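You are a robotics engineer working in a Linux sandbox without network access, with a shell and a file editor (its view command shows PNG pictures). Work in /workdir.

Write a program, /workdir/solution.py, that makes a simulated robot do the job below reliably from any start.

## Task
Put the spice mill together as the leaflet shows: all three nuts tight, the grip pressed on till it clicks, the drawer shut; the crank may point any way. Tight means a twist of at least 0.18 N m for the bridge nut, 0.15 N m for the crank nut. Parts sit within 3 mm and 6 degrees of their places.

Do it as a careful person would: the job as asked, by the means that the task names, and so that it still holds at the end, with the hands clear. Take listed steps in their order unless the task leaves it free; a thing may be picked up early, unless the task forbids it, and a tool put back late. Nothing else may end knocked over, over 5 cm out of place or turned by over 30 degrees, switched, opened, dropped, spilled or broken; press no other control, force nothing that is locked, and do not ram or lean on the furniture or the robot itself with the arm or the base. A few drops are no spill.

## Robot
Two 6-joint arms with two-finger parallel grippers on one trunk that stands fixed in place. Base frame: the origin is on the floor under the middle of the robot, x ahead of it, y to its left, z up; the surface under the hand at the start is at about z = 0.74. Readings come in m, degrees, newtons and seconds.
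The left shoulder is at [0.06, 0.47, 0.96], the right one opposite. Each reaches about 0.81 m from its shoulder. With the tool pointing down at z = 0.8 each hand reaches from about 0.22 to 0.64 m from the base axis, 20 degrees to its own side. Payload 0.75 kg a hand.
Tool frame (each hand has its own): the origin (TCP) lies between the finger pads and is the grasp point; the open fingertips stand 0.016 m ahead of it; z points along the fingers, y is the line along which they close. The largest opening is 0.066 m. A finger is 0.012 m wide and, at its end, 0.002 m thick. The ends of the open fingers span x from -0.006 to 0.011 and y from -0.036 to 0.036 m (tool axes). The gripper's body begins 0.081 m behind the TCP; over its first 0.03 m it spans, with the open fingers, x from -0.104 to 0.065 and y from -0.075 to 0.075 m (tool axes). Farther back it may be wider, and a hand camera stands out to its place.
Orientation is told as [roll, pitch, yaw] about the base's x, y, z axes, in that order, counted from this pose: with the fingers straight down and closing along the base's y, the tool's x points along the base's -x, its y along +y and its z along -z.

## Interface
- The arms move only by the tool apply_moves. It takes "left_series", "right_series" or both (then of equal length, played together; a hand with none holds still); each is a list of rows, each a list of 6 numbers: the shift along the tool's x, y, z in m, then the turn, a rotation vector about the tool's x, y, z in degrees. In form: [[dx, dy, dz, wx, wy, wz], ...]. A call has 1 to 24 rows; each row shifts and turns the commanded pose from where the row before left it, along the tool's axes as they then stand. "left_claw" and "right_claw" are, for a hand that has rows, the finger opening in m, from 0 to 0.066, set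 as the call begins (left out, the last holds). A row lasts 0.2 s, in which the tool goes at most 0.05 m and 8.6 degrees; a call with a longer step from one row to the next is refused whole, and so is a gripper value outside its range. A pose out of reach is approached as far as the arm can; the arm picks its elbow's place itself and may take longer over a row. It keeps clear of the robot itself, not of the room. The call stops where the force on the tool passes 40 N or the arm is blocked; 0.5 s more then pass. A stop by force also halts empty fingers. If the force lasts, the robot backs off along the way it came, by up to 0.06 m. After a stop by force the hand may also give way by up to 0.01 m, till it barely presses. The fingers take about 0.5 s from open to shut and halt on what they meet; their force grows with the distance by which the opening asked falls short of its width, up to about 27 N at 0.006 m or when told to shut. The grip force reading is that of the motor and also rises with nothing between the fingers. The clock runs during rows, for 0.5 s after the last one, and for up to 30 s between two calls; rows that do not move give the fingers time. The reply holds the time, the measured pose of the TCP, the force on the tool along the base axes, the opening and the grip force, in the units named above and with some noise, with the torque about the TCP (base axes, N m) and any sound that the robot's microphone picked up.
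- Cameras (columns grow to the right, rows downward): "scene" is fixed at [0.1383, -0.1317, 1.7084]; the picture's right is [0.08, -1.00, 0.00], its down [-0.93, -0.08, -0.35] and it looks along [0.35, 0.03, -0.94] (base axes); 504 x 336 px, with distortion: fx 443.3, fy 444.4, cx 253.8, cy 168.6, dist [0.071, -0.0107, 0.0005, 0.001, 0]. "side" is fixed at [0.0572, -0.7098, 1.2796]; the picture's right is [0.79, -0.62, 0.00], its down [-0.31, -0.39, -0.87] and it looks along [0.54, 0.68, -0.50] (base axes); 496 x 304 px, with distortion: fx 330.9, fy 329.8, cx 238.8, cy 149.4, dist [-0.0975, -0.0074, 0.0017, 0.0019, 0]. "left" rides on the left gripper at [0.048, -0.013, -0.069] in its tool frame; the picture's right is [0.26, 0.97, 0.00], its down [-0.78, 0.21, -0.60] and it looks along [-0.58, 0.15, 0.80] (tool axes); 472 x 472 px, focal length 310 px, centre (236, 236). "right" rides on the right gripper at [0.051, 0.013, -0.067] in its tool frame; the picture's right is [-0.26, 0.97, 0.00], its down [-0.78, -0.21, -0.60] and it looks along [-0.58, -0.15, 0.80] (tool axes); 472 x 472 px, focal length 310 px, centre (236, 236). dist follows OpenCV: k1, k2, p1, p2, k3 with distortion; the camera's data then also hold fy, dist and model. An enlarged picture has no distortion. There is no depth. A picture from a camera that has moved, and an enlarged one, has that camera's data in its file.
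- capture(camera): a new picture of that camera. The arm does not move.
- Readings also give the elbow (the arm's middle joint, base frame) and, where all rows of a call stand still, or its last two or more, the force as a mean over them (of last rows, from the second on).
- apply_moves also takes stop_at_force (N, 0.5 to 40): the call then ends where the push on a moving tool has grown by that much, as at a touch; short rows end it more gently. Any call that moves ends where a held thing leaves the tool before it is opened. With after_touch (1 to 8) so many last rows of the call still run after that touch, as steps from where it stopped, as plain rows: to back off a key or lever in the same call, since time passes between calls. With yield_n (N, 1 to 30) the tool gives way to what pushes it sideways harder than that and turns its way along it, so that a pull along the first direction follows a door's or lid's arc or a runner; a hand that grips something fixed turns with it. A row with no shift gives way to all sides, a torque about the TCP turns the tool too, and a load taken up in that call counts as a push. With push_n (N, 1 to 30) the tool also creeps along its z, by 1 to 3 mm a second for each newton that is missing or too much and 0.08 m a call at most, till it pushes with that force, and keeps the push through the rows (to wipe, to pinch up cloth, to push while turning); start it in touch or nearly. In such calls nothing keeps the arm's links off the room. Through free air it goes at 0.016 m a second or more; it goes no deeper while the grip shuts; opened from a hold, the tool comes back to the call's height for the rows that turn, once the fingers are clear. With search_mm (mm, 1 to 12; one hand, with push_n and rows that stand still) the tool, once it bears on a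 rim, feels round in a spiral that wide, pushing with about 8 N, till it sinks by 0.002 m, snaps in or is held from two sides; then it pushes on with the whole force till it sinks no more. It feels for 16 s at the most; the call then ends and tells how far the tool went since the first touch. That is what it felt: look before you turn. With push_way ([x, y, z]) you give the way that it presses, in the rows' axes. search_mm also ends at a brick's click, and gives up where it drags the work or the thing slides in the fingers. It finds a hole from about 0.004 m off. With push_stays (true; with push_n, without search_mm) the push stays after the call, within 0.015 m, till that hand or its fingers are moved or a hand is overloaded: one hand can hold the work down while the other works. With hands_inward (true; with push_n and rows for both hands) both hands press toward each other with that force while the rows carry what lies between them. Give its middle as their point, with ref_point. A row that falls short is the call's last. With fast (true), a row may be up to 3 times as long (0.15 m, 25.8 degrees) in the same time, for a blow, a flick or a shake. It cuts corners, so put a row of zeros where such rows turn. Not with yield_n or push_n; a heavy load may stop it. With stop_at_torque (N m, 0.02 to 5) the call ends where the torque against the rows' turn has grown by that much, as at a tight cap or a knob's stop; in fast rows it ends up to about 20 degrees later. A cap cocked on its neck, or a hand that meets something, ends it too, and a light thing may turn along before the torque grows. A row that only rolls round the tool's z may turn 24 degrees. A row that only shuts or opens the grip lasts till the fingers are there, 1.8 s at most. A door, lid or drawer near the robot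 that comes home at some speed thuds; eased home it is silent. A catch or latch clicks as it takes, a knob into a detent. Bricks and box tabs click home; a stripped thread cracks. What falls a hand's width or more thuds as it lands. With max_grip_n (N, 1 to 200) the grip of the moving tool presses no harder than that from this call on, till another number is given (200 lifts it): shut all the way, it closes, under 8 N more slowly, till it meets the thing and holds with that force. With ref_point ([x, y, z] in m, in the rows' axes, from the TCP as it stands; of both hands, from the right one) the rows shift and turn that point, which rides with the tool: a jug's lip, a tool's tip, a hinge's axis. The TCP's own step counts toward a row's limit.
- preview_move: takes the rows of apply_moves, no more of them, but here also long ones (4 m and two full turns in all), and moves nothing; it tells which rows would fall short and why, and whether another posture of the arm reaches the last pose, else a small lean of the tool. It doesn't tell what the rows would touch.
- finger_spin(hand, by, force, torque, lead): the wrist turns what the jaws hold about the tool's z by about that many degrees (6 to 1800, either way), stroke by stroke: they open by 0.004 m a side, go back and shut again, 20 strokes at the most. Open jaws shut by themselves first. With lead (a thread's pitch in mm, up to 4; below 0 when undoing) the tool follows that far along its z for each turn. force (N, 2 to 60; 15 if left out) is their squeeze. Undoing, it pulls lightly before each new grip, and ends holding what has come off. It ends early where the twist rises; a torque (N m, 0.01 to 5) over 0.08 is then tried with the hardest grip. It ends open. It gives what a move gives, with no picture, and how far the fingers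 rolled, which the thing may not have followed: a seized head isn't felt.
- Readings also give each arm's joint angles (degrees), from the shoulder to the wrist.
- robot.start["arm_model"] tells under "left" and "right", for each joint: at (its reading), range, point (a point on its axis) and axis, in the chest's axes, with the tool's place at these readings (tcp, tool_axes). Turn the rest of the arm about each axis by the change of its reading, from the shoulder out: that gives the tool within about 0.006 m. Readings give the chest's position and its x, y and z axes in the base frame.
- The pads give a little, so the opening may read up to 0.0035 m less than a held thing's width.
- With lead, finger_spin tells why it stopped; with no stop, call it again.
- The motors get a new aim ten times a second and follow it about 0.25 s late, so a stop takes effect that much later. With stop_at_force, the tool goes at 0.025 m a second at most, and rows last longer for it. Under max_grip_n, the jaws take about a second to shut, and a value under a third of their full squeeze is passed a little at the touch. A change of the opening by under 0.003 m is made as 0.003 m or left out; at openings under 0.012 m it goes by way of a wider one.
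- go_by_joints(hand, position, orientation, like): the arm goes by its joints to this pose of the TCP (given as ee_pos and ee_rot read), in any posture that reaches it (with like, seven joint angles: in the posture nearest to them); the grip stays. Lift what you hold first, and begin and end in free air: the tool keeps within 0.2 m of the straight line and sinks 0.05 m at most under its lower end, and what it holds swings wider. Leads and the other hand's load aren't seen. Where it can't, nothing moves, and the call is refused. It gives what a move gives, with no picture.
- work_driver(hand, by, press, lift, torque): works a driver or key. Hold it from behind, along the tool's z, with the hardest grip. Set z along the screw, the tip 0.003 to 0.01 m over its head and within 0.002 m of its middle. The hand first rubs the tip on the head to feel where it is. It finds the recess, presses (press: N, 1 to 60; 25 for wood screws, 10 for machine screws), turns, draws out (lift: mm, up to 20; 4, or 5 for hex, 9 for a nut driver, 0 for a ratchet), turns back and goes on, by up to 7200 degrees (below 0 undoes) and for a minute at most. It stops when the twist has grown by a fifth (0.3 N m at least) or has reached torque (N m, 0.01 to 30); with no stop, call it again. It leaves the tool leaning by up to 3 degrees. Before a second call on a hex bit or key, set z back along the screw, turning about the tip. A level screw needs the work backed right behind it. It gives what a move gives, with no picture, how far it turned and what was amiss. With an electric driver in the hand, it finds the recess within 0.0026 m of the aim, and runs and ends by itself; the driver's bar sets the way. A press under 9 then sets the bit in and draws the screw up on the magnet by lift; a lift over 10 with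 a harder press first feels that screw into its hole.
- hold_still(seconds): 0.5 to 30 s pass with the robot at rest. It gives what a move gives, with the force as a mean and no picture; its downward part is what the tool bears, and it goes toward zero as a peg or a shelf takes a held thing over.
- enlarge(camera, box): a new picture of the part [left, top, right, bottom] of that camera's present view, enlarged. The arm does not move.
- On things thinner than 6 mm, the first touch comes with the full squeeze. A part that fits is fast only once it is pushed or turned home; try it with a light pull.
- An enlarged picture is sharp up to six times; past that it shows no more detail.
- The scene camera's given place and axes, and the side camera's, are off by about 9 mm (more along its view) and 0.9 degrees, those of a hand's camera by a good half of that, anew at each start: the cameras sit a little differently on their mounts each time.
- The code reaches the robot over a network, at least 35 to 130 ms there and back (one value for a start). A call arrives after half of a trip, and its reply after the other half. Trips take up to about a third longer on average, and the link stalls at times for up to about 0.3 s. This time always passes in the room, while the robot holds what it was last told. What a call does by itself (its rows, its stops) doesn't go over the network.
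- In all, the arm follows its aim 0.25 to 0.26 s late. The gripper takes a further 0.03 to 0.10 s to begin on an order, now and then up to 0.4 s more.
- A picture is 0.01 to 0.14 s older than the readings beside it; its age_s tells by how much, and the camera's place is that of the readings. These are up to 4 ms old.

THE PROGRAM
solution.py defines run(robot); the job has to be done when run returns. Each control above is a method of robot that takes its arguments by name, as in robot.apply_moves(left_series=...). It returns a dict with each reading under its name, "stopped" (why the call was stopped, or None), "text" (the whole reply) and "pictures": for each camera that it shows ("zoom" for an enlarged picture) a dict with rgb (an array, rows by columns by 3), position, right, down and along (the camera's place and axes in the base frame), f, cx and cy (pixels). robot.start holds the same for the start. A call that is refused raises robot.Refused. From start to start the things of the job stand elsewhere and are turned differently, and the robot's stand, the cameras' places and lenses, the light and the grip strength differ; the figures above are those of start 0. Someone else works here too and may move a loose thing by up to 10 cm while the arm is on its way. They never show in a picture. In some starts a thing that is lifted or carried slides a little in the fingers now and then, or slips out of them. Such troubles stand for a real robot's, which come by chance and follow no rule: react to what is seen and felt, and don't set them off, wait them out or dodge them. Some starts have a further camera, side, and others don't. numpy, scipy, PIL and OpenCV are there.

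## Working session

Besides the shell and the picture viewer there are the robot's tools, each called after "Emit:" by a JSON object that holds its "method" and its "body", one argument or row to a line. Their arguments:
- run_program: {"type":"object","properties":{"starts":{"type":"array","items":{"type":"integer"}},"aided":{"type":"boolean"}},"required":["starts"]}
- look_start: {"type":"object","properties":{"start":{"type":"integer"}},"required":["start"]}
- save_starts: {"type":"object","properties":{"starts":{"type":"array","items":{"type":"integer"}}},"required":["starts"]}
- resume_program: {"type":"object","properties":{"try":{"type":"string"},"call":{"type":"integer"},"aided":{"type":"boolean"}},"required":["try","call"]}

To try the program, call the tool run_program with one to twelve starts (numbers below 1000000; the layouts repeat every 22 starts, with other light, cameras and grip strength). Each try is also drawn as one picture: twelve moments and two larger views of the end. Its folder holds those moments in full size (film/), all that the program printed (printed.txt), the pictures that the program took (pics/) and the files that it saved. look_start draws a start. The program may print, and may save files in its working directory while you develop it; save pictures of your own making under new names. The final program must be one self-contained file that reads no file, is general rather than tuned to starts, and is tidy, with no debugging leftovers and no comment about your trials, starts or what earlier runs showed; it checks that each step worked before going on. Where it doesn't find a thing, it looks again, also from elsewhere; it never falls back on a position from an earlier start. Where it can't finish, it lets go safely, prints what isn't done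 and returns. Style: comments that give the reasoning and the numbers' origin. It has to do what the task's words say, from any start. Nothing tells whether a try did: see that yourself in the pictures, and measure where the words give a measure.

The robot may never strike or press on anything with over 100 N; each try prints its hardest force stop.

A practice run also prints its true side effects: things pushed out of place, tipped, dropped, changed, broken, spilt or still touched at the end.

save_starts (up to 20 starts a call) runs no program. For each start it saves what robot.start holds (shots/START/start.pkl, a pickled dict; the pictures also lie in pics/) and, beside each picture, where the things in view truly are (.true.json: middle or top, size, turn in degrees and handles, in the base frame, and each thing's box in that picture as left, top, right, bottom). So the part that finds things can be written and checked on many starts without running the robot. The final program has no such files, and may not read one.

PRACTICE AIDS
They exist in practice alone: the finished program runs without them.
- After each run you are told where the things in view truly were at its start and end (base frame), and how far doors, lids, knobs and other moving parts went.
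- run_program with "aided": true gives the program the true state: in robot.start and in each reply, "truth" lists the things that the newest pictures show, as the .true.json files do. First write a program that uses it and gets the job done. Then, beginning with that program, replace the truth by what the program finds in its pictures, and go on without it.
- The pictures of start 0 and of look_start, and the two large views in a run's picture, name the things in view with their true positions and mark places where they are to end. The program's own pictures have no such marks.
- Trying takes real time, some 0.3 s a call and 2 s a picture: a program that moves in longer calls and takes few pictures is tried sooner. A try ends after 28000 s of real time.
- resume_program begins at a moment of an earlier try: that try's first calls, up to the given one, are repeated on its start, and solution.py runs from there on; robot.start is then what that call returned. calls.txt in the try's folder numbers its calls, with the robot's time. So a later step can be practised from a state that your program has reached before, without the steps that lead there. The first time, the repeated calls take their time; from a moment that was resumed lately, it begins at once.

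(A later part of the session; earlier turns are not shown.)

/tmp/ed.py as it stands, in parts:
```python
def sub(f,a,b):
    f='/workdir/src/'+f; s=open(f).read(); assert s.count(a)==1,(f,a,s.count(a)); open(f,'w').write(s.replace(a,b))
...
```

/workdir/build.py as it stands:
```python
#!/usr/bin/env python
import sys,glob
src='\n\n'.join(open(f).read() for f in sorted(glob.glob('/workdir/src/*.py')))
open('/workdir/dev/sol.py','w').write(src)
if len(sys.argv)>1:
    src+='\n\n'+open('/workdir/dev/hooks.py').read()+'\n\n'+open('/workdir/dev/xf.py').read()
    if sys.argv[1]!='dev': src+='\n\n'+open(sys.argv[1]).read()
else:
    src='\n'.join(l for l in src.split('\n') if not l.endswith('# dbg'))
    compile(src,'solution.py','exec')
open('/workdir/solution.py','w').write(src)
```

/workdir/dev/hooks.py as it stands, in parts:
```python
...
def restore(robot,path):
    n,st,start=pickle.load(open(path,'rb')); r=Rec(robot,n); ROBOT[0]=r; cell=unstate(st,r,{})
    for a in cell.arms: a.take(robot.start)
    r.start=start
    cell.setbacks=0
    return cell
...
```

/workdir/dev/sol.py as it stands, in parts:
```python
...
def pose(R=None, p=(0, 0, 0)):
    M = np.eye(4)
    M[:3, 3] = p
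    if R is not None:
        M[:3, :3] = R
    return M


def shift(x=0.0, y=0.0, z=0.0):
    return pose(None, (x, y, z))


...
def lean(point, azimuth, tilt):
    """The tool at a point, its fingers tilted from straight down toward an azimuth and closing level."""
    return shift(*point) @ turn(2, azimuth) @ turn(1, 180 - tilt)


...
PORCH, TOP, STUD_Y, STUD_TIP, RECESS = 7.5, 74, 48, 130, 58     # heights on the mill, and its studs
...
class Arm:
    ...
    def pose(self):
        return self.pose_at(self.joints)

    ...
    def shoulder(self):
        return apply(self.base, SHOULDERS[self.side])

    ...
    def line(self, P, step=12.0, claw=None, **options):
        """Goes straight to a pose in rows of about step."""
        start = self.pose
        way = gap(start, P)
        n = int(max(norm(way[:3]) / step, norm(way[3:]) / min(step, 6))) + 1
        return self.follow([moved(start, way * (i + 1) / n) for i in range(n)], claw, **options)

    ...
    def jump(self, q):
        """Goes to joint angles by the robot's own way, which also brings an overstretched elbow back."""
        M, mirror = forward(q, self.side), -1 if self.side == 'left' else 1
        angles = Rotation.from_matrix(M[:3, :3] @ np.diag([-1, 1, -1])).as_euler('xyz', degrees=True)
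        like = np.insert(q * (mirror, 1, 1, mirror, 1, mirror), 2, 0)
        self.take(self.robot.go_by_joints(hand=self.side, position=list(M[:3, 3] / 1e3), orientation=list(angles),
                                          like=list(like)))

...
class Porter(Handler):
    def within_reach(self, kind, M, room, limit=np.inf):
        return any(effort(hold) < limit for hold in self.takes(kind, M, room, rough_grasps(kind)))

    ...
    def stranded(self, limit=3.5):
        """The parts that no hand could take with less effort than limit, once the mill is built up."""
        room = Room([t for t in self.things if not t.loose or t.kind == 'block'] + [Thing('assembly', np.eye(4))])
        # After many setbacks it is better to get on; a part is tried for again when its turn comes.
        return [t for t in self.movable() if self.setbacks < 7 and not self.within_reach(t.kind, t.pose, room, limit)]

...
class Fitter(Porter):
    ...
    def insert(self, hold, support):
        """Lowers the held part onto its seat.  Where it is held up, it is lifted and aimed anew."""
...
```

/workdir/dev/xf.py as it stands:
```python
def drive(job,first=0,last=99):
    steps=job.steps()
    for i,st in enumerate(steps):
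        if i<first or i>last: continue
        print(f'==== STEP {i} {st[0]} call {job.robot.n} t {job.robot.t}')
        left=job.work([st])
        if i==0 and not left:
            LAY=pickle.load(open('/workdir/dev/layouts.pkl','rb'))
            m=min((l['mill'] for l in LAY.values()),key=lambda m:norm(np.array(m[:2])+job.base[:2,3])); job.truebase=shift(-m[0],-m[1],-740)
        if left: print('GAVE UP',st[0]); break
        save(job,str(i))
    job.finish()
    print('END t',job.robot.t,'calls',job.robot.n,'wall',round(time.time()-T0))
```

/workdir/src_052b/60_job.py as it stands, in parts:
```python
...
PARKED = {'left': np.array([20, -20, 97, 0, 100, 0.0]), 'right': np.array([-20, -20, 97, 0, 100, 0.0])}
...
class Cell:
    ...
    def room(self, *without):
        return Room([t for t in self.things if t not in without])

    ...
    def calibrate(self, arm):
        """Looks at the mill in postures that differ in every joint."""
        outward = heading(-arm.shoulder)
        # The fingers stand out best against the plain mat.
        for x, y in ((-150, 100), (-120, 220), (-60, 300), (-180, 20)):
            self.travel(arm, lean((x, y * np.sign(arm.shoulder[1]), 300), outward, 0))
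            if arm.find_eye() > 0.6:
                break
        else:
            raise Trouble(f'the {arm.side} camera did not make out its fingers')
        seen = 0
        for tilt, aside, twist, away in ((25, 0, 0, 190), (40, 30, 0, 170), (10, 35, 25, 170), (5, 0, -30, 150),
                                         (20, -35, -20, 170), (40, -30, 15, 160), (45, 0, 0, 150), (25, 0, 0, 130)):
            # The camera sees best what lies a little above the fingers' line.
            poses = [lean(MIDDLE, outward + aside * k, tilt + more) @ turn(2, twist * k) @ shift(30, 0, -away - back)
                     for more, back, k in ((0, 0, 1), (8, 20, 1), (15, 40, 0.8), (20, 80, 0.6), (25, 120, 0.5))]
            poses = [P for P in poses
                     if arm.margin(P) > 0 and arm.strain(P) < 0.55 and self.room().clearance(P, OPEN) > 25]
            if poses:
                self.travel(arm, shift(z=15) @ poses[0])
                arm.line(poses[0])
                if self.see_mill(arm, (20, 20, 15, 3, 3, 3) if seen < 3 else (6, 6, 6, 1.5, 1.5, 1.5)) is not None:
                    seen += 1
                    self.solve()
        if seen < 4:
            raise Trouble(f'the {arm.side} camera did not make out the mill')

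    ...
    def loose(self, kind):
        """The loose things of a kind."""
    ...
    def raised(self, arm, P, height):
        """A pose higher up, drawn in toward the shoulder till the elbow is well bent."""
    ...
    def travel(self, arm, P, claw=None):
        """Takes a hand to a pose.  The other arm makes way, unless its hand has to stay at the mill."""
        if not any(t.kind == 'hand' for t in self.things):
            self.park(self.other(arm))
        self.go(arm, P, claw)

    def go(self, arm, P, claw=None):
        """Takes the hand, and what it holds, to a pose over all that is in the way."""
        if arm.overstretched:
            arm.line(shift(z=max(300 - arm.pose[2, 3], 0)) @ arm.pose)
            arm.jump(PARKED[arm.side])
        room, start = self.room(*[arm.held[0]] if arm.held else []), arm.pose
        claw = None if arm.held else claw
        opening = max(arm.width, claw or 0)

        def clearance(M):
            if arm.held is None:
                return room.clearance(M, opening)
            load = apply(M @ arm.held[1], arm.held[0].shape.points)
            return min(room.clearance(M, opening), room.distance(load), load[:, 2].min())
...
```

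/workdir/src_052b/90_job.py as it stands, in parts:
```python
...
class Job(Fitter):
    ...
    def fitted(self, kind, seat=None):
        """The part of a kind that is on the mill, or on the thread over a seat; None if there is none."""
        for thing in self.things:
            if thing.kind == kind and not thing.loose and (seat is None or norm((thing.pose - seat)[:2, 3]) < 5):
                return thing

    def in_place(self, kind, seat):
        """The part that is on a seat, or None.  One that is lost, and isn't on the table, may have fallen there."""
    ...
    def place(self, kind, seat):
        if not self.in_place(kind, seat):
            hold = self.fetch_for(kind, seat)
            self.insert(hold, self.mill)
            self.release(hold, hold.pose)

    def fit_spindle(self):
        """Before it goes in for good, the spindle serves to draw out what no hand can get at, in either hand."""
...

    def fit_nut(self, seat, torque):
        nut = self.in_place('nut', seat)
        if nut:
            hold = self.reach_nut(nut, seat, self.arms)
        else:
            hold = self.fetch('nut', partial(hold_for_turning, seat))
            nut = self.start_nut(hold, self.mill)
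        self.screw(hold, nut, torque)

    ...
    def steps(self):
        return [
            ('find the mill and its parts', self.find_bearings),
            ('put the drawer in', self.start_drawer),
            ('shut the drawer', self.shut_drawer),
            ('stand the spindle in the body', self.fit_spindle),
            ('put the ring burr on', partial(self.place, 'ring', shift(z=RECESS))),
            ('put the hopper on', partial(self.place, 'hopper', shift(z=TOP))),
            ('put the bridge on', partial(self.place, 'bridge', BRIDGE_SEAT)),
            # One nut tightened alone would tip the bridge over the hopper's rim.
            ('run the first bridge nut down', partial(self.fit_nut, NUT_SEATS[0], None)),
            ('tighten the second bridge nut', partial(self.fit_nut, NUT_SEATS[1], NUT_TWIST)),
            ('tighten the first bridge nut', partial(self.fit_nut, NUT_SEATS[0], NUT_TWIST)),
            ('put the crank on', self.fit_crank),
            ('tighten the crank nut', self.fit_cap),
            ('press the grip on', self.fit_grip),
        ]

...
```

```bash
cd /workdir && cat > dev/e70.py <<'E'
import sys; sys.path.insert(0,'/workdir/dev'); from ed import *
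sub('src/60_job.py',"""            self.travel(arm, lean((x, y * np.sign(arm.shoulder[1]), 300), outward, 0))
""","""            self.travel(arm, self.raised(arm, lean((x, y * np.sign(arm.shoulder[1]), 300), outward, 0), 0))
""")
sub('src/60_job.py',"""        if arm.overstretched:
            arm.line(shift(z=max(300 - arm.pose[2, 3], 0)) @ arm.pose)
            arm.jump(PARKED[arm.side])
""","""        for _ in range(4):
            if arm.overstretched:
                arm.line(shift(z=max(300 - arm.pose[2, 3], 0)) @ arm.pose)
                arm.jump(PARKED[arm.side])
""")
sub('src/90_job.py',"""    def fit_nut(self, seat, torque):""","""    def fit_ring(self):
        \"\"\"Should the ring have got out of reach meanwhile, the spindle comes out again to draw it near.\"\"\"
        if not self.in_place('ring', shift(z=RECESS)):
            ring, spindle = self.loose('ring')[0], self.fitted('spindle')
            if spindle and ring in self.stranded(np.inf) and not self.within_reach('ring', ring.pose, self.room(ring)):
                spindle.loose = True
            self.fit_spindle()
            self.place('ring', shift(z=RECESS))

    def fit_nut(self, seat, torque):""")
sub('src/90_job.py',"partial(self.place, 'ring', shift(z=RECESS))","self.fit_ring")
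E
cat dev/ed.py; python dev/e70.py; sed -n 60,100p dev/hooks.py | tail -22; cat dev/xf.py | head -30; grep CHECKPOINT runs/053_start110/printed.txt
```

```text
def sub(f,a,b):
    f='/workdir/src/'+f; s=open(f).read(); assert s.count(a)==1,(f,a,s.count(a)); open(f,'w').write(s.replace(a,b))
def between(f,a,b,new):
    """replaces from the start of a up to (not including) b; b=None: to the end"""
    f='/workdir/src/'+f; s=open(f).read(); assert s.count(a)==1,(f,a,s.count(a)); i=s.index(a); j=len(s) if b is None else s.index(b,i+1); open(f,'w').write(s[:i]+new+s[j:])
        return memo[id(o)]
    if type(o) in(list,tuple): return type(o)(unstate(v,robot,memo) for v in o)
    if type(o) is dict: return {k:unstate(v,robot,memo) for k,v in o.items()}
    return o
def save(cell,tag):
    cell.arms[0].take(cell.robot.hold_still(seconds=0.5))
    pickle.dump((cell.robot.n,state(cell,{}),cell.robot.start),open(f'ck_{tag}.pkl','wb')); print(f'CHECKPOINT {tag} call {cell.robot.n} t {cell.robot.t} wall {time.time()-T0:.0f}')
def restore(robot,path):
    n,st,start=pickle.load(open(path,'rb')); r=Rec(robot,n); ROBOT[0]=r; cell=unstate(st,r,{})
    for a in cell.arms: a.take(robot.start)
    r.start=start
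    cell.setbacks=0
    return cell
T0=time.time()
def again(f,*a):
    try: return f(*a)
    except Trouble as e: print('TROUBLE',e); return f(*a)
_tinit=Tints.__init__
def _t2(s,view,stand,area=MAT):
    _tinit(s,view,stand,area)
    if ROBOT[0] and ROBOT[0].n>20: pickle.dump(dict(rgb=view.rgb,f=view.f,centre=view.centre,camera=view.camera,blockers=[(KIND.get(id(x),'finger%d'%(x is FINGER_MASKS[1])),M) for x,M in view.blockers],area=area,stand=stand),open(f't{ROBOT[0].n:04d}.pkl','wb'))
Tints.__init__=_t2
def drive(job,first=0,last=99):
    steps=job.steps()
    for i,st in enumerate(steps):
        if i<first or i>last: continue
        print(f'==== STEP {i} {st[0]} call {job.robot.n} t {job.robot.t}')
        left=job.work([st])
        if i==0 and not left:
            LAY=pickle.load(open('/workdir/dev/layouts.pkl','rb'))
            m=min((l['mill'] for l in LAY.values()),key=lambda m:norm(np.array(m[:2])+job.base[:2,3])); job.truebase=shift(-m[0],-m[1],-740)
        if left: print('GAVE UP',st[0]); break
        save(job,str(i))
    job.finish()
    print('END t',job.robot.t,'calls',job.robot.n,'wall',round(time.time()-T0))
CHECKPOINT 0 call 110 t 102.0 wall 82
CHECKPOINT 1 call 195 t 215.8 wall 159
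CHECKPOINT 2 call 221 t 245.4 wall 176
CHECKPOINT 3 call 266 t 296.6 wall 215Traceback (most recent call last):
  File "/workdir/dev/e70.py", line 2, in <module>
    sub('src/60_job.py',"""            self.travel(arm, lean((x, y * np.sign(arm.shoulder[1]), 300), outward, 0))
    ~~~^^^^^^^^^^^^^^^^^^^^^^^^^^^^^^^^^^^^^^^^^^^^^^^^^^^^^^^^^^^^^^^^^^^^^^^^^^^^^^^^^^^^^^^^^^^^^^^^^^^^^^^^^^
    ""","""            self.travel(arm, self.raised(arm, lean((x, y * np.sign(arm.shoulder[1]), 300), outward, 0), 0))
    ^^^^^^^^^^^^^^^^^^^^^^^^^^^^^^^^^^^^^^^^^^^^^^^^^^^^^^^^^^^^^^^^^^^^^^^^^^^^^^^^^^^^^^^^^^^^^^^^^^^^^^^^^^^^^^^^^^
    """)
    ^^^^
  File "/workdir/dev/ed.py", line 2, in sub
    f='/workdir/src/'+f; s=open(f).read(); assert s.count(a)==1,(f,a,s.count(a)); open(f,'w').write(s.replace(a,b))
                           ~~~~^^^
FileNotFoundError: [Errno 2] No such file or directory: '/workdir/src/src/60_job.py'
```

```bash
cd /workdir && sed -i "s#'src/#'#" dev/e70.py && python dev/e70.py && cat > dev/x70.py <<'E'
def run(robot):
    job=restore(robot,'/workdir/runs/053_start110/ck_3.pkl'); drive(job,4,5)
E
./build.py dev/x70.py && awk 'length>120' src/*.py | grep -v dbg
```

```text
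(no output)
```

Emit:
{"method": "resume_program", "body": {
  "try": "053_start110",
  "call": 266
}}

```text
start 110: the program ran to its end; ended at 618 s after 244 calls; force stops 0; side effects: none; picture: runs/054_start110/film.png
truly, at the start (base frame, m): spice drawer middle [0.489, 0.187, 0.756], turned 121.0 degrees; burr spindle middle [0.508, 0.016, 0.805], turned -104.0 degrees; ring burr middle [0.604, -0.128, 0.753], turned 87.0 degrees; copper hopper middle [0.29, -0.075, 0.757], turned 169.0 degrees; mill bridge middle [0.481, -0.279, 0.747], turned 179.0 degrees; mill crank middle [0.335, -0.318, 0.752], turned 172.0 degrees; bridge nut middle [0.603, -0.278, 0.748], turned -23.0 degrees; bridge nut middle [0.423, -0.005, 0.748], turned -66.0 degrees; crank nut middle [0.319, -0.226, 0.749], turned -112.0 degrees; crank grip middle [0.47, -0.332, 0.752], turned 180.0 degrees; spindle block middle [0.508, 0.016, 0.749], turned -104.0 degrees; steel infuser middle [0.397, 0.41, 0.763], turned -90.0 degrees
truly, at the end (base frame, m): spice drawer middle [0.471, -0.12, 0.764], turned -90.0 degrees; burr spindle middle [0.487, -0.12, 0.845], turned -106.0 degrees; ring burr middle [0.488, -0.12, 0.811], turned 76.0 degrees; copper hopper middle [0.488, -0.12, 0.831], turned 166.0 degrees; mill bridge middle [0.481, -0.279, 0.747], turned 179.0 degrees; mill crank middle [0.335, -0.318, 0.752], turned 172.0 degrees; bridge nut middle [0.603, -0.278, 0.748], turned -23.0 degrees; bridge nut middle [0.423, -0.005, 0.748], turned -66.0 degrees; crank nut middle [0.319, -0.226, 0.749], turned -112.0 degrees; crank grip middle [0.47, -0.332, 0.752], turned 180.0 degrees; tank lid middle [0.272, 0.62, 0.753], turned -90.0 degrees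; small oak shelf middle [0.389, 0.56, 0.747], turned -90.0 degrees; drip dish middle [0.287, 0.44, 0.748], turned -90.0 degrees; steel infuser middle [0.397, 0.41, 0.763], turned -90.0 degrees; water tank middle [0.527, 0.49, 0.791], turned -90.0 degrees; amber brewing glass middle [0.527, 0.57, 0.781], turned -90.0 degrees
0.08 -0.73  0.82  3.11 -1.73 -0.7 ]
  FOLLOWED [-0.34 -0.1  -3.53  3.1  -1.32 -0.69]
   see 449 mill 0.83 n350 d [-0.56 -0.41  0.18 -0.01  0.06  0.07]
   see 449 ring 0.80 n97 d [-0.41 -0.21  0.54  0.09 -0.01  0.  ]
  SEATED ring 0.8 97 [-0.41 -0.21  0.54  0.09 -0.01  0.  ]
CHECKPOINT 4 call 450 t 548.5 wall 431
==== STEP 5 put the hopper on call 450 t 548.5
PLAN hopper right 0.6 0.8 [ -0.   -34.02  38.7 ] 14 [ 0.   0.  75.5  0.   0.  30. ]
   see 455 hopper 0.74 n560 d [ 0.42  0.75 -0.41  0.02  0.2  -0.  ]
   see 457 hopper 0.73 n591 d [-0.22 -0.03 -0.4  -0.01  0.15 -0.  ]
before [ 0.61 -0.65 -1.43 -0.13  0.15 -0.35]
width 3.4 [ 1.12  0.53 -1.26 -0.11 -0.08 -0.35]
   see 476 hopper 0.58 n640 d [ 1.78  0.21  1.05  0.48  0.95 -0.26]
   see 476 hopper 0.57 n628 d [1.82 0.11 1.13 0.39 0.87 1.01]
    sink [ 2.23  1.84 81.18  0.12 -0.28  0.5 ] 0 [-0.1 -0.4 -0.5]
    sink [ 1.    0.77 70.28 -0.33  0.26  0.11] 0 [1.8 1.1 0.3]
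    sink [-1.53  0.2  58.09 -0.56  1.05  0.14] 0 [1.1 1.8 0.1]
    sink [ 0.7   1.34 50.67 -0.07  0.29  0.18] 0 [ 0.  -0.2  0.5]
    sink [ 0.95  1.18 42.45  0.01 -0.01  0.2 ] 0 [-0.1  0.4 -0.2]
    sink [ 0.11 -0.7  32.42 -0.32  0.38  0.31] 0 [-0.2 -0.1 -0.5]
    sink [ 0.64 -0.95 22.5  -0.29  0.16  0.03] 0 [-0.1  0.1  0.1]
    sink [ 1.38 -0.51 12.39 -0.28  0.16 -0.15] 0 [ 0.6  0.6 -1. ]
    sink [ 0.53 -0.19  3.08 -0.04  0.2   0.28] 0 [ 0.9  0.8 -0.1]
    sink [-0.12 -0.24 -2.34  0.02  0.1  -0.2 ] 0 [ 1.9  0.4 -0.3]
   see 490 mill 0.80 n203 d [ 0.05 -0.62 -0.99 -0.04  0.09  0.16]
   see 491 hopper 0.56 n587 d [-0.24  0.02 -0.21 -0.05  0.42  0.26]
   see 491 hopper 0.56 n588 d [-0.24  0.02 -0.21 -0.05  0.42  0.24]
    sink [-0.71 -0.01 -1.94  0.04  0.22  0.11] 0 [1.5 0.9 0. ]
    sink [ 0.49  0.11  8.42 -0.1  -0.33  0.19] 2.3 [-0.2 -0.7  1. ]
    sink [ 0.39  0.2   4.45 -0.34 -0.13  0.29] 0 [-3.5 -1.9 -1.5]
    sink [ 0.68  0.3   3.35 -0.34 -0.13  0.19] 0 [-1.8 -2.1 -0.6]
    sink [ 1.35  0.81  0.92 -0.23 -0.29  0.29] 0 [-1.6 -0.5  0.3]
  LEFT hopper 10 0.9 [ 1.35  0.81  0.92 -0.23 -0.29  0.29]
   see 503 hopper 0.61 n539 d [ 0.01 -0.38  0.23 -0.31 -0.08  0.35]
   see 503 hopper 0.62 n536 d [ 0.03 -0.47  0.53 -0.25 -0.08  0.16]
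  FOLLOWED [ 1.58  0.25  0.34 -0.55 -0.39  0.53]
   see 506 mill 0.78 n246 d [ 0.31 -1.15 -0.27  0.29 -0.21 -0.08]
   see 506 hopper 0.85 n201 d [ 1.67  0.64 -0.44 -0.52  0.49  0.  ]
  SEATED hopper 0.85 201 [ 1.67  0.64 -0.45 -0.52  0.49  0.  ]
CHECKPOINT 5 call 507 t 610.0 wall 491
END t 617.9 calls 510 wall 496
```

```bash
cd /workdir && ./build.py && awk 'length>120' solution.py; grep -n "print(" solution.py; wc solution.py; cp solution.py dev/pure_055.py
```

```text
2432:            print(f'Trying to {name}: {trouble}.')
2468:    print('Not done: ' + '; '.join(name for name, _ in left) + '.' if left else 'The mill is put together.')
  2468  17093 130903 solution.py
```

Emit:
{"method": "run_program", "body": {
  "starts": [20,21,132,133,136,137,138,139,140,141,143,145]
}}

```text
start 20: the program ran to its end; ended at 1378 s after 865 calls; force stops 0; side effects: none; picture: runs/055_start20/film.png
truly, at the start (base frame, m): spice drawer middle [0.342, 0.258, 0.756], turned -158.0 degrees; burr spindle middle [0.592, 0.057, 0.805], turned -81.0 degrees; ring burr middle [0.431, 0.261, 0.753], turned 35.0 degrees; copper hopper middle [0.567, 0.307, 0.757], turned 83.0 degrees; mill bridge middle [0.564, -0.119, 0.747], turned -123.0 degrees; mill crank middle [0.402, -0.201, 0.752], turned 141.0 degrees; bridge nut middle [0.386, 0.092, 0.748], turned -143.0 degrees; bridge nut middle [0.304, -0.031, 0.748], turned -165.0 degrees; crank nut middle [0.414, -0.372, 0.749], turned -82.0 degrees; crank grip middle [0.527, -0.24, 0.752], turned -103.0 degrees; spindle block middle [0.592, 0.057, 0.749], turned -81.0 degrees
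truly, at the end (base frame, m): spice drawer middle [0.472, -0.02, 0.764], turned -90.0 degrees; burr spindle middle [0.487, -0.02, 0.846], turned 96.0 degrees; ring burr middle [0.488, -0.02, 0.811], turned -97.0 degrees; copper hopper middle [0.487, -0.02, 0.831], turned 15.0 degrees; mill bridge middle [0.487, -0.02, 0.855], turned -90.0 degrees; mill crank middle [0.452, -0.018, 0.896], turned 176.0 degrees; bridge nut middle [0.487, -0.068, 0.87], turned -152.0 degrees; bridge nut middle [0.487, 0.028, 0.87], turned -82.0 degrees; crank nut middle [0.486, -0.02, 0.905], turned 173.0 degrees; crank grip middle [0.416, -0.016, 0.91], turned -153.0 degrees; drip dish middle [0.287, 0.54, 0.748], turned -90.0 degrees; steel infuser middle [0.397, 0.51, 0.763], turned -90.0 degrees; small oak shelf middle [0.388, 0.66, 0.747], turned -90.0 degrees; water tank middle [0.527, 0.59, 0.791], turned -90.0 degrees; tank lid middle [0.272, 0.72, 0.753], turned -90.0 degrees; cacao vial middle [0.477, -0.72, 0.784], turned -69.0 degrees
The mill is put together.

start 21: the program ran to its end; ended at 2088 s after 1470 calls; force stops 0; side effects: none; picture: runs/055_start21/film.png
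truly, at the start (base frame, m): spice drawer middle [0.277, 0.267, 0.756], turned 142.0 degrees; burr spindle middle [0.399, 0.307, 0.805], turned -84.0 degrees; ring burr middle [0.49, 0.378, 0.753], turned 170.0 degrees; copper hopper middle [0.278, 0.412, 0.757], turned 142.0 degrees; mill bridge middle [0.526, 0.2, 0.747], turned -105.0 degrees; mill crank middle [0.334, -0.07, 0.752], turned 32.0 degrees; bridge nut middle [0.428, -0.003, 0.748], turned 105.0 degrees; bridge nut middle [0.307, 0.077, 0.748], turned -45.0 degrees; crank nut middle [0.251, 0.054, 0.749], turned 144.0 degrees; crank grip middle [0.334, -0.156, 0.752], turned -147.0 degrees; spindle block middle [0.399, 0.307, 0.749], turned -84.0 degrees; drip nozzle middle [0.471, 0.66, 0.768], turned -90.0 degrees; steel infuser middle [0.347, 0.66, 0.763], turned -90.0 degrees; water tank middle [0.477, 0.74, 0.791], turned -90.0 degrees; drip dish middle [0.237, 0.69, 0.748], turned -90.0 degrees; glassware block middle [0.477, 0.74, 0.754], turned -90.0 degrees
truly, at the end (base frame, m): spice drawer middle [0.421, 0.13, 0.764], turned -90.0 degrees; burr spindle middle [0.437, 0.13, 0.846], turned -107.0 degrees; ring burr middle [0.437, 0.13, 0.811], turned 132.0 degrees; copper hopper middle [0.437, 0.131, 0.831], turned 114.0 degrees; mill bridge middle [0.436, 0.13, 0.855], turned -90.0 degrees; mill crank middle [0.407, 0.114, 0.896], turned -152.0 degrees; bridge nut middle [0.437, 0.082, 0.87], turned 144.0 degrees; bridge nut middle [0.437, 0.178, 0.87], turned 25.0 degrees; crank nut middle [0.437, 0.13, 0.905], turned 6.0 degrees; crank grip middle [0.375, 0.097, 0.91], turned -81.0 degrees; cacao vial middle [0.427, -0.57, 0.784], turned -69.0 degrees; steel infuser middle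 [0.347, 0.66, 0.763], turned -90.0 degrees; drip nozzle middle [0.471, 0.66, 0.768], turned -90.0 degrees; drip dish middle [0.237, 0.69, 0.748], turned -90.0 degrees; chilli vial middle [0.527, -0.56, 0.784], turned -100.0 degrees; water tank middle [0.477, 0.74, 0.791], turned -90.0 degrees
Trying to put the hopper on: the hopper slipped out of the fingers.
Trying to tighten the second bridge nut: the nut slipped out of the fingers.
Trying to tighten the crank nut: the cap did not go into its place.
Trying to tighten the crank nut: the cap did not go into its place.
The mill is put together.

start 132: the program ran to its end; ended at 1453 s after 968 calls; force stops 0; side effects: none; picture: runs/055_start132/film.png
truly, at the start (base frame, m): spice drawer middle [0.489, 0.187, 0.756], turned 121.0 degrees; burr spindle middle [0.508, 0.016, 0.805], turned -104.0 degrees; ring burr middle [0.604, -0.128, 0.753], turned 87.0 degrees; copper hopper middle [0.29, -0.075, 0.757], turned 169.0 degrees; mill bridge middle [0.481, -0.279, 0.747], turned 179.0 degrees; mill crank middle [0.335, -0.318, 0.752], turned 172.0 degrees; bridge nut middle [0.603, -0.278, 0.748], turned -23.0 degrees; bridge nut middle [0.423, -0.005, 0.748], turned -66.0 degrees; crank nut middle [0.319, -0.226, 0.749], turned -112.0 degrees; crank grip middle [0.47, -0.332, 0.752], turned 180.0 degrees; spindle block middle [0.508, 0.016, 0.749], turned -104.0 degrees; steel infuser middle [0.397, 0.41, 0.763], turned -90.0 degrees
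truly, at the end (base frame, m): spice drawer middle [0.471, -0.12, 0.764], turned -90.0 degrees; burr spindle middle [0.486, -0.119, 0.846], turned -132.0 degrees; ring burr middle [0.487, -0.12, 0.811], turned 68.0 degrees; copper hopper middle [0.488, -0.12, 0.831], turned 169.0 degrees; mill bridge middle [0.486, -0.12, 0.855], turned -90.0 degrees; mill crank middle [0.456, -0.101, 0.896], turned 148.0 degrees; bridge nut middle [0.487, -0.072, 0.87], turned 97.0 degrees; bridge nut middle [0.487, -0.168, 0.87], turned -34.0 degrees; crank nut middle [0.485, -0.119, 0.905], turned -60.0 degrees; crank grip middle [0.426, -0.082, 0.909], turned -119.0 degrees; tank lid middle [0.272, 0.62, 0.753], turned -90.0 degrees; small oak shelf middle [0.389, 0.56, 0.747], turned -90.0 degrees; drip dish middle [0.287, 0.44, 0.748], turned -90.0 degrees; steel infuser middle [0.397, 0.41, 0.763], turned -90.0 degrees; water tank middle [0.527, 0.49, 0.791], turned -90.0 degrees; amber brewing glass middle [0.527, 0.57, 0.781], turned -90.0 degrees
The mill is put together.

start 133: the program ran to its end; ended at 1679 s after 1027 calls; force stops 0; side effects: none; picture: runs/055_start133/film.png
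truly, at the start (base frame, m): spice drawer middle [0.336, 0.236, 0.756], turned -79.0 degrees; burr spindle middle [0.487, 0.167, 0.805], turned -69.0 degrees; ring burr middle [0.342, 0.135, 0.753], turned -93.0 degrees; copper hopper middle [0.629, 0.295, 0.757], turned -1.0 degrees; mill bridge middle [0.232, -0.13, 0.747], turned 91.0 degrees; mill crank middle [0.482, -0.087, 0.752], turned 174.0 degrees; bridge nut middle [0.418, -0.256, 0.748], turned 110.0 degrees; bridge nut middle [0.364, -0.071, 0.748], turned -103.0 degrees; crank nut middle [0.303, -0.078, 0.749], turned 134.0 degrees; crank grip middle [0.559, 0.013, 0.752], turned 128.0 degrees; spindle block middle [0.487, 0.167, 0.749], turned -69.0 degrees; leaflet middle [0.726, -0.056, 0.873], turned -87.0 degrees
truly, at the end (base frame, m): spice drawer middle [0.471, 0.031, 0.764], turned -90.0 degrees; burr spindle middle [0.487, 0.03, 0.846], turned 95.0 degrees; ring burr middle [0.487, 0.03, 0.811], turned -79.0 degrees; copper hopper middle [0.486, 0.031, 0.831], turned -49.0 degrees; mill bridge middle [0.487, 0.03, 0.855], turned 90.0 degrees; mill crank middle [0.454, 0.023, 0.896], turned -168.0 degrees; bridge nut middle [0.487, -0.018, 0.87], turned -163.0 degrees; bridge nut middle [0.487, 0.078, 0.87], turned -24.0 degrees; crank nut middle [0.487, 0.03, 0.905], turned -45.0 degrees; crank grip middle [0.419, 0.015, 0.91], turned 17.0 degrees; steel infuser middle [0.397, 0.56, 0.763], turned -90.0 degrees; drip dish middle [0.287, 0.59, 0.748], turned -90.0 degrees; cacao vial middle [0.477, -0.67, 0.784], turned -69.0 degrees; water tank middle [0.527, 0.64, 0.791], turned -90.0 degrees; small oak shelf middle [0.389, 0.71, 0.747], turned -90.0 degrees; drip nozzle middle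 [0.521, 0.56, 0.768], turned -90.0 degrees
Trying to stand the spindle in the body: the bridge is not where it was.
The mill is put together.

start 136: the program ran to its end; ended at 5316 s after 2698 calls; force stops 1, the hardest at 40 N; side effects: none; picture: runs/055_start136/film.png
truly, at the start (base frame, m): spice drawer middle [0.524, -0.171, 0.756], turned 22.0 degrees; burr spindle middle [0.697, 0.129, 0.805], turned -90.0 degrees; ring burr middle [0.487, 0.367, 0.753], turned -27.0 degrees; copper hopper middle [0.543, 0.259, 0.757], turned -71.0 degrees; mill bridge middle [0.638, -0.199, 0.747], turned -85.0 degrees; mill crank middle [0.469, 0.136, 0.752], turned 64.0 degrees; bridge nut middle [0.492, -0.322, 0.748], turned 177.0 degrees; bridge nut middle [0.559, -0.314, 0.748], turned 114.0 degrees; crank nut middle [0.44, -0.237, 0.749], turned 49.0 degrees; crank grip middle [0.397, -0.133, 0.752], turned 170.0 degrees; spindle block middle [0.697, 0.129, 0.749], turned -90.0 degrees
truly, at the end (base frame, m): spice drawer middle [0.571, -0.02, 0.764], turned -90.0 degrees; burr spindle middle [0.571, -0.018, 0.849], turned -80.0 degrees; ring burr middle [0.586, -0.02, 0.811], turned 34.0 degrees; copper hopper middle [0.586, -0.019, 0.831], turned -165.0 degrees; mill bridge middle [0.588, -0.02, 0.855], turned -90.0 degrees; mill crank middle [0.55, 0.012, 0.846], turned 121.0 degrees; bridge nut middle [0.587, -0.068, 0.87], turned -65.0 degrees; bridge nut middle [0.587, 0.028, 0.87], turned 155.0 degrees; crank nut middle [0.588, -0.017, 0.871], turned -67.0 degrees; crank grip middle [0.397, -0.133, 0.752], turned 170.0 degrees; drip dish middle [0.387, 0.54, 0.748], turned -90.0 degrees; tank lid middle [0.372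, 0.72, 0.753], turned -90.0 degrees; steel infuser middle [0.497, 0.51, 0.763], turned -90.0 degrees; small oak shelf middle [0.489, 0.66, 0.747], turned -90.0 degrees
Trying to put the drawer in: the drawer slipped out of the fingers.
Trying to put the bridge on: the bridge did not go into its place.
Trying to tighten the crank nut: the cap did not go into its place.
Trying to tighten the crank nut: the cap did not go into its place.
Trying to tighten the crank nut: the cap fell off its thread.
Trying to tighten the crank nut: the cap was not found.
Trying to tighten the crank nut: the cap was not found.
Trying to tighten the crank nut: the cap was not found.
Trying to tighten the crank nut: the fingers missed the cap.
Trying to tighten the crank nut: the cap was not found.
Trying to tighten the crank nut: the cap is not where it seemed to be.
Trying to tighten the crank nut: the cap is not where it seemed to be.
Trying to tighten the crank nut: the cap is not where it seemed to be.
Trying to tighten the crank nut: the fingers missed the cap.
Trying to tighten the crank nut: the cap was not found.
Trying to tighten the crank nut: the fingers missed the cap.
Trying to tighten the crank nut: the cap is not where it was.
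Trying to tighten the crank nut: the cap is not where it was.
Trying to tighten the crank nut: the cap is not where it seemed to be.
Trying to tighten the crank nut: the cap was not found.
Trying to tighten the crank nut: the cap was not found.
Trying to tighten the crank nut: the cap was not found.
Not done: tighten the crank nut; press the grip on.

start 137: the program ran to its end; ended at 2079 s after 1422 calls; force stops 0; side effects: none; picture: runs/055_start137/film.png
truly, at the start (base frame, m): spice drawer middle [0.363, -0.047, 0.756], turned 73.0 degrees; burr spindle middle [0.61, 0.135, 0.805], turned -99.0 degrees; ring burr middle [0.327, 0.341, 0.753], turned -42.0 degrees; copper hopper middle [0.419, 0.289, 0.757], turned -82.0 degrees; mill bridge middle [0.51, -0.169, 0.747], turned 174.0 degrees; mill crank middle [0.38, 0.051, 0.752], turned -176.0 degrees; bridge nut middle [0.363, 0.127, 0.748], turned -114.0 degrees; bridge nut middle [0.512, -0.246, 0.748], turned -138.0 degrees; crank nut middle [0.404, -0.247, 0.749], turned -25.0 degrees; crank grip middle [0.697, -0.163, 0.752], turned -153.0 degrees; spindle block middle [0.61, 0.135, 0.749], turned -99.0 degrees
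truly, at the end (base frame, m): spice drawer middle [0.521, 0.031, 0.764], turned -90.0 degrees; burr spindle middle [0.537, 0.03, 0.846], turned 45.0 degrees; ring burr middle [0.537, 0.03, 0.811], turned 137.0 degrees; copper hopper middle [0.538, 0.029, 0.831], turned -137.0 degrees; mill bridge middle [0.536, 0.03, 0.855], turned -90.0 degrees; mill crank middle [0.513, 0.054, 0.896], turned 133.0 degrees; bridge nut middle [0.537, 0.078, 0.87], turned -84.0 degrees; bridge nut middle [0.537, -0.018, 0.87], turned -61.0 degrees; crank nut middle [0.537, 0.03, 0.905], turned -161.0 degrees; crank grip middle [0.489, 0.08, 0.91], turned -125.0 degrees; drip dish middle [0.337, 0.59, 0.748], turned -90.0 degrees; steel infuser middle [0.447, 0.56, 0.763], turned -90.0 degrees; cacao vial middle [0.527, -0.67, 0.784], turned -69.0 degrees; small oak shelf middle [0.439, 0.71, 0.747], turned -90.0 degrees; tank lid middle [0.322, 0.77, 0.753], turned -90.0 degrees; water tank middle [0.577, 0.64, 0.791], turned -90.0 degrees
Trying to put the hopper on: the hopper slipped out of the fingers.
Trying to tighten the crank nut: the cap did not go into its place.
Trying to tighten the crank nut: the cap did not go into its place.
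Trying to press the grip on: the grip slipped out of the fingers.
The mill is put together.

start 138: the program ran to its end; ended at 1554 s after 968 calls; force stops 0; side effects: none; picture: runs/055_start138/film.png
truly, at the start (base frame, m): spice drawer middle [0.348, 0.296, 0.756], turned -101.0 degrees; burr spindle middle [0.524, 0.118, 0.805], turned -76.0 degrees; ring burr middle [0.604, 0.204, 0.753], turned 17.0 degrees; copper hopper middle [0.337, 0.424, 0.757], turned -40.0 degrees; mill bridge middle [0.231, -0.139, 0.747], turned 108.0 degrees; mill crank middle [0.34, -0.276, 0.752], turned 85.0 degrees; bridge nut middle [0.411, 0.136, 0.748], turned -18.0 degrees; bridge nut middle [0.494, -0.058, 0.748], turned 139.0 degrees; crank nut middle [0.475, -0.121, 0.749], turned 23.0 degrees; crank grip middle [0.211, -0.004, 0.752], turned -165.0 degrees; spindle block middle [0.524, 0.118, 0.749], turned -76.0 degrees; drip nozzle middle [0.471, 0.56, 0.768], turned -90.0 degrees; steel infuser middle [0.347, 0.56, 0.763], turned -90.0 degrees
truly, at the end (base frame, m): spice drawer middle [0.421, 0.031, 0.764], turned -90.0 degrees; burr spindle middle [0.437, 0.03, 0.845], turned -99.0 degrees; ring burr middle [0.437, 0.03, 0.811], turned -23.0 degrees; copper hopper middle [0.436, 0.03, 0.831], turned -103.0 degrees; mill bridge middle [0.437, 0.029, 0.855], turned 90.0 degrees; mill crank middle [0.407, 0.014, 0.896], turned -153.0 degrees; bridge nut middle [0.437, 0.078, 0.87], turned 32.0 degrees; bridge nut middle [0.437, -0.018, 0.87], turned 119.0 degrees; crank nut middle [0.437, 0.03, 0.905], turned 38.0 degrees; crank grip middle [0.375, -0.002, 0.911], turned -73.0 degrees; steel infuser middle [0.347, 0.56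, 0.763], turned -90.0 degrees; drip dish middle [0.237, 0.59, 0.748], turned -90.0 degrees; cacao vial middle [0.427, -0.67, 0.784], turned -69.0 degrees; water tank middle [0.477, 0.64, 0.791], turned -90.0 degrees; drip nozzle middle [0.471, 0.56, 0.768], turned -90.0 degrees; small oak shelf middle [0.339, 0.71, 0.747], turned -90.0 degrees
The mill is put together.

start 139: the program ran to its end; ended at 1541 s after 1031 calls; force stops 0; side effects: none; picture: runs/055_start139/film.png
truly, at the start (base frame, m): spice drawer middle [0.34, 0.215, 0.756], turned -114.0 degrees; burr spindle middle [0.464, 0.175, 0.805], turned -62.0 degrees; ring burr middle [0.612, 0.211, 0.753], turned -141.0 degrees; copper hopper middle [0.409, 0.334, 0.757], turned 35.0 degrees; mill bridge middle [0.354, 0.094, 0.747], turned -125.0 degrees; mill crank middle [0.463, -0.111, 0.752], turned -61.0 degrees; bridge nut middle [0.516, -0.204, 0.748], turned 15.0 degrees; bridge nut middle [0.323, -0.095, 0.748], turned 31.0 degrees; crank nut middle [0.326, -0.146, 0.749], turned -9.0 degrees; crank grip middle [0.372, -0.243, 0.752], turned -90.0 degrees; spindle block middle [0.464, 0.175, 0.749], turned -62.0 degrees; steel infuser middle [0.447, 0.56, 0.763], turned -90.0 degrees
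truly, at the end (base frame, m): spice drawer middle [0.521, 0.031, 0.764], turned -90.0 degrees; burr spindle middle [0.537, 0.03, 0.846], turned 89.0 degrees; ring burr middle [0.537, 0.03, 0.811], turned 179.0 degrees; copper hopper middle [0.536, 0.031, 0.831], turned -48.0 degrees; mill bridge middle [0.536, 0.03, 0.855], turned 90.0 degrees; mill crank middle [0.505, 0.02, 0.896], turned -163.0 degrees; bridge nut middle [0.537, -0.018, 0.87], turned -64.0 degrees; bridge nut middle [0.537, 0.078, 0.87], turned 147.0 degrees; crank nut middle [0.537, 0.03, 0.905], turned 84.0 degrees; crank grip middle [0.47, 0.01, 0.91], turned -95.0 degrees; drip dish middle [0.337, 0.59, 0.748], turned -90.0 degrees; steel infuser middle [0.447, 0.56, 0.763], turned -90.0 degrees; small oak shelf middle [0.439, 0.71, 0.747], turned -90.0 degrees; cacao vial middle [0.527, -0.67, 0.784], turned -69.0 degrees; tank lid middle [0.322, 0.77, 0.753], turned -90.0 degrees; water tank middle [0.577, 0.64, 0.791], turned -90.0 degrees
The mill is put together.

start 140: the program ran to its end; ended at 1831 s after 1263 calls; force stops 0; side effects: none; picture: runs/055_start140/film.png
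truly, at the start (base frame, m): spice drawer middle [0.391, 0.101, 0.756], turned -33.0 degrees; burr spindle middle [0.6, 0.162, 0.805], turned -66.0 degrees; ring burr middle [0.439, 0.233, 0.753], turned -159.0 degrees; copper hopper middle [0.558, 0.285, 0.757], turned 126.0 degrees; mill bridge middle [0.561, -0.208, 0.747], turned -147.0 degrees; mill crank middle [0.495, 0.125, 0.752], turned 82.0 degrees; bridge nut middle [0.414, -0.172, 0.748], turned 9.0 degrees; bridge nut middle [0.415, -0.334, 0.748], turned -96.0 degrees; crank nut middle [0.472, -0.228, 0.749], turned 13.0 degrees; crank grip middle [0.46, -0.067, 0.752], turned 105.0 degrees; spindle block middle [0.6, 0.162, 0.749], turned -66.0 degrees
truly, at the end (base frame, m): spice drawer middle [0.572, -0.02, 0.764], turned -90.0 degrees; burr spindle middle [0.587, -0.02, 0.846], turned 177.0 degrees; ring burr middle [0.586, -0.02, 0.811], turned 74.0 degrees; copper hopper middle [0.586, -0.019, 0.831], turned 29.0 degrees; mill bridge middle [0.586, -0.02, 0.855], turned -90.0 degrees; mill crank middle [0.562, 0.004, 0.896], turned 137.0 degrees; bridge nut middle [0.587, 0.028, 0.87], turned 137.0 degrees; bridge nut middle [0.587, -0.068, 0.87], turned 20.0 degrees; crank nut middle [0.586, -0.019, 0.905], turned -96.0 degrees; crank grip middle [0.535, 0.028, 0.91], turned -124.0 degrees; steel infuser middle [0.497, 0.51, 0.763], turned -90.0 degrees
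Trying to put the ring burr on: the ring is not where it was.
The mill is put together.

start 141: the program ran to its end; ended at 1779 s after 1092 calls; force stops 0; side effects: none; picture: runs/055_start141/film.png
truly, at the start (base frame, m): spice drawer middle [0.352, 0.106, 0.756], turned 100.0 degrees; burr spindle middle [0.499, 0.277, 0.805], turned -103.0 degrees; ring burr middle [0.298, 0.246, 0.753], turned -163.0 degrees; copper hopper middle [0.479, 0.4, 0.757], turned -138.0 degrees; mill bridge middle [0.352, -0.193, 0.747], turned 40.0 degrees; mill crank middle [0.503, -0.181, 0.752], turned 138.0 degrees; bridge nut middle [0.427, -0.095, 0.748], turned -69.0 degrees; bridge nut middle [0.268, -0.071, 0.748], turned 22.0 degrees; crank nut middle [0.507, -0.082, 0.749], turned -9.0 degrees; crank grip middle [0.291, 0.023, 0.752], turned -125.0 degrees; spindle block middle [0.499, 0.277, 0.749], turned -103.0 degrees
truly, at the end (base frame, m): spice drawer middle [0.521, 0.081, 0.764], turned -90.0 degrees; burr spindle middle [0.537, 0.08, 0.846], turned -142.0 degrees; ring burr middle [0.536, 0.081, 0.811], turned -124.0 degrees; copper hopper middle [0.536, 0.081, 0.831], turned -114.0 degrees; mill bridge middle [0.536, 0.08, 0.855], turned 90.0 degrees; mill crank middle [0.507, 0.064, 0.896], turned -153.0 degrees; bridge nut middle [0.537, 0.032, 0.87], turned -63.0 degrees; bridge nut middle [0.537, 0.128, 0.87], turned -145.0 degrees; crank nut middle [0.536, 0.08, 0.905], turned -4.0 degrees; crank grip middle [0.475, 0.048, 0.91], turned 121.0 degrees; drip dish middle [0.337, 0.64, 0.748], turned -90.0 degrees; steel infuser middle [0.447, 0.61, 0.763], turned -90.0 degrees; cacao vial middle [0.527, -0.62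, 0.784], turned -69.0 degrees
The mill is put together.

start 143: the program ran to its end; ended at 1629 s after 1018 calls; force stops 0; side effects: none; picture: runs/055_start143/film.png
truly, at the start (base frame, m): spice drawer middle [0.426, 0.231, 0.756], turned -160.0 degrees; burr spindle middle [0.498, 0.048, 0.805], turned -88.0 degrees; ring burr middle [0.385, -0.001, 0.753], turned 84.0 degrees; copper hopper middle [0.607, 0.208, 0.757], turned -8.0 degrees; mill bridge middle [0.449, -0.424, 0.747], turned 7.0 degrees; mill crank middle [0.341, -0.132, 0.752], turned -178.0 degrees; bridge nut middle [0.293, 0.054, 0.748], turned -14.0 degrees; bridge nut middle [0.359, -0.225, 0.748], turned -91.0 degrees; crank nut middle [0.574, -0.201, 0.749], turned -43.0 degrees; crank grip middle [0.42, -0.073, 0.752], turned -16.0 degrees; spindle block middle [0.498, 0.048, 0.749], turned -88.0 degrees; steel infuser middle [0.447, 0.46, 0.763], turned -90.0 degrees
truly, at the end (base frame, m): spice drawer middle [0.522, -0.07, 0.764], turned -90.0 degrees; burr spindle middle [0.536, -0.07, 0.846], turned 138.0 degrees; ring burr middle [0.536, -0.07, 0.811], turned 82.0 degrees; copper hopper middle [0.536, -0.069, 0.831], turned -71.0 degrees; mill bridge middle [0.536, -0.069, 0.855], turned 90.0 degrees; mill crank middle [0.501, -0.066, 0.896], turned 172.0 degrees; bridge nut middle [0.537, -0.022, 0.87], turned 118.0 degrees; bridge nut middle [0.537, -0.118, 0.87], turned -180.0 degrees; crank nut middle [0.534, -0.07, 0.905], turned 134.0 degrees; crank grip middle [0.465, -0.061, 0.909], turned -90.0 degrees; drip dish middle [0.337, 0.49, 0.748], turned -90.0 degrees; tank lid middle [0.322, 0.67, 0.753], turned -90.0 degrees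; small oak shelf middle [0.439, 0.61, 0.747], turned -90.0 degrees; steel infuser middle [0.447, 0.46, 0.763], turned -90.0 degrees; water tank middle [0.577, 0.54, 0.791], turned -90.0 degrees
The mill is put together.

start 145: the program ran to its end; ended at 5552 s after 2620 calls; force stops 0; side effects: mill top nut on the floor; picture: runs/055_start145/film.png
truly, at the start (base frame, m): spice drawer middle [0.341, -0.128, 0.756], turned -39.0 degrees; burr spindle middle [0.629, 0.074, 0.805], turned -82.0 degrees; ring burr middle [0.509, 0.185, 0.753], turned 153.0 degrees; copper hopper middle [0.471, 0.302, 0.757], turned -138.0 degrees; mill bridge middle [0.413, 0.011, 0.747], turned 78.0 degrees; mill crank middle [0.617, -0.451, 0.752], turned 64.0 degrees; bridge nut middle [0.509, -0.229, 0.748], turned 111.0 degrees; bridge nut middle [0.45, -0.436, 0.748], turned 89.0 degrees; crank nut middle [0.583, -0.296, 0.749], turned -42.0 degrees; crank grip middle [0.471, -0.295, 0.752], turned 136.0 degrees; spindle block middle [0.629, 0.074, 0.749], turned -82.0 degrees; steel infuser middle [0.447, 0.41, 0.763], turned -90.0 degrees; drip dish middle [0.337, 0.44, 0.748], turned -90.0 degrees
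truly, at the end (base frame, m): spice drawer middle [0.521, -0.121, 0.764], turned -90.0 degrees; burr spindle middle [0.537, -0.12, 0.845], turned -112.0 degrees; ring burr middle [0.537, -0.12, 0.811], turned 134.0 degrees; copper hopper middle [0.536, -0.119, 0.831], turned 96.0 degrees; mill bridge middle [0.536, -0.12, 0.855], turned 90.0 degrees; mill crank middle [0.503, -0.112, 0.894], turned 166.0 degrees; bridge nut middle [0.537, -0.072, 0.87], turned 147.0 degrees; bridge nut middle [0.537, -0.168, 0.87], turned 175.0 degrees; crank nut middle [0.024, -0.963, 0.012], turned 72.0 degrees; crank grip middle [0.471, -0.295, 0.752], turned 136.0 degrees; tank lid middle [0.322, 0.62, 0.753], turned -90.0 degrees; drip dish middle [0.337, 0.44, 0.748], turned -90.0 degrees; small oak shelf middle [0.439, 0.56, 0.747], turned -90.0 degrees; steel infuser middle [0.447, 0.41, 0.763], turned -90.0 degrees; water tank middle [0.577, 0.49, 0.791], turned -90.0 degrees; amber brewing glass middle [0.577, 0.57, 0.781], turned -90.0 degrees
Trying to put the drawer in: the drawer slipped out of the fingers.
Trying to tighten the crank nut: the cap slipped out of the fingers.
Trying to tighten the crank nut: the cap is not where it seemed to be.
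Trying to tighten the crank nut: the cap was not found.
Trying to tighten the crank nut: the cap is not where it seemed to be.
Trying to tighten the crank nut: the cap was not found.
Trying to tighten the crank nut: the cap is not where it seemed to be.
Trying to tighten the crank nut: the cap was not found.
Trying to tighten the crank nut: the cap is not where it was.
Trying to tighten the crank nut: the cap was not found.
Trying to tighten the crank nut: the cap was not found.
Trying to tighten the crank nut: the cap was not found.
Trying to tighten the crank nut: the cap is not where it seemed to be.
Trying to tighten the crank nut: the cap was not found.
Trying to tighten the crank nut: the cap was not found.
Trying to tighten the crank nut: the cap was not found.
Trying to tighten the crank nut: the cap is not where it seemed to be.
Trying to tighten the crank nut: the cap is not where it seemed to be.
Trying to tighten the crank nut: the cap is not where it seemed to be.
Trying to tighten the crank nut: the cap was not found.
Trying to tighten the crank nut: the cap is not where it was.
Not done: tighten the crank nut; press the grip on.
```

```bash
cd /workdir; ls runs/055_start136 | head; ls runs/055_start136/pics | wc -l; ls runs/055_start136/film; ls -la --time-style=full-iso runs/055_start*/printed.txt | awk '{print $7,$9}'; awk 'NR%150==0' runs/055_start136/calls.txt
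```

```text
calls.txt
film
film.png
pics
printed.txt
solution.py
1836
00_0s.png
01_101s.png
02_259s.png
03_490s.png
04_826s.png
05_1256s.png
06_1904s.png
07_2490s.png
08_3075s.png
09_3609s.png
10_4447s.png
11_5316s.png
19:44:21.069254837 runs/055_start132/printed.txt
19:47:02.509261646 runs/055_start133/printed.txt
21:00:16.135415843 runs/055_start136/printed.txt
19:58:00.749549009 runs/055_start137/printed.txt
19:46:35.365328244 runs/055_start138/printed.txt
19:46:26.295939997 runs/055_start139/printed.txt
19:50:36.945270691 runs/055_start140/printed.txt
19:49:07.889266934 runs/055_start141/printed.txt
19:47:04.957261749 runs/055_start143/printed.txt
21:09:53.608702494 runs/055_start145/printed.txt
19:42:57.793251324 runs/055_start20/printed.txt
19:56:24.572618338 runs/055_start21/printed.txt
150 172.3 s apply_moves
300 374.4 s apply_moves
450 558.4 s apply_moves
600 755.5 s apply_moves
750 954.7 s apply_moves
900 1249.3 s apply_moves
1050 1554.5 s apply_moves
1200 1742.2 s apply_moves
1350 1936.0 s apply_moves
1500 2231.7 s capture
1650 2659.2 s capture
1800 3027.6 s apply_moves
1950 3410.1 s apply_moves
2100 3746.2 s enlarge
2250 4132.8 s enlarge
2400 4523.5 s enlarge
2550 4915.6 s capture
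```

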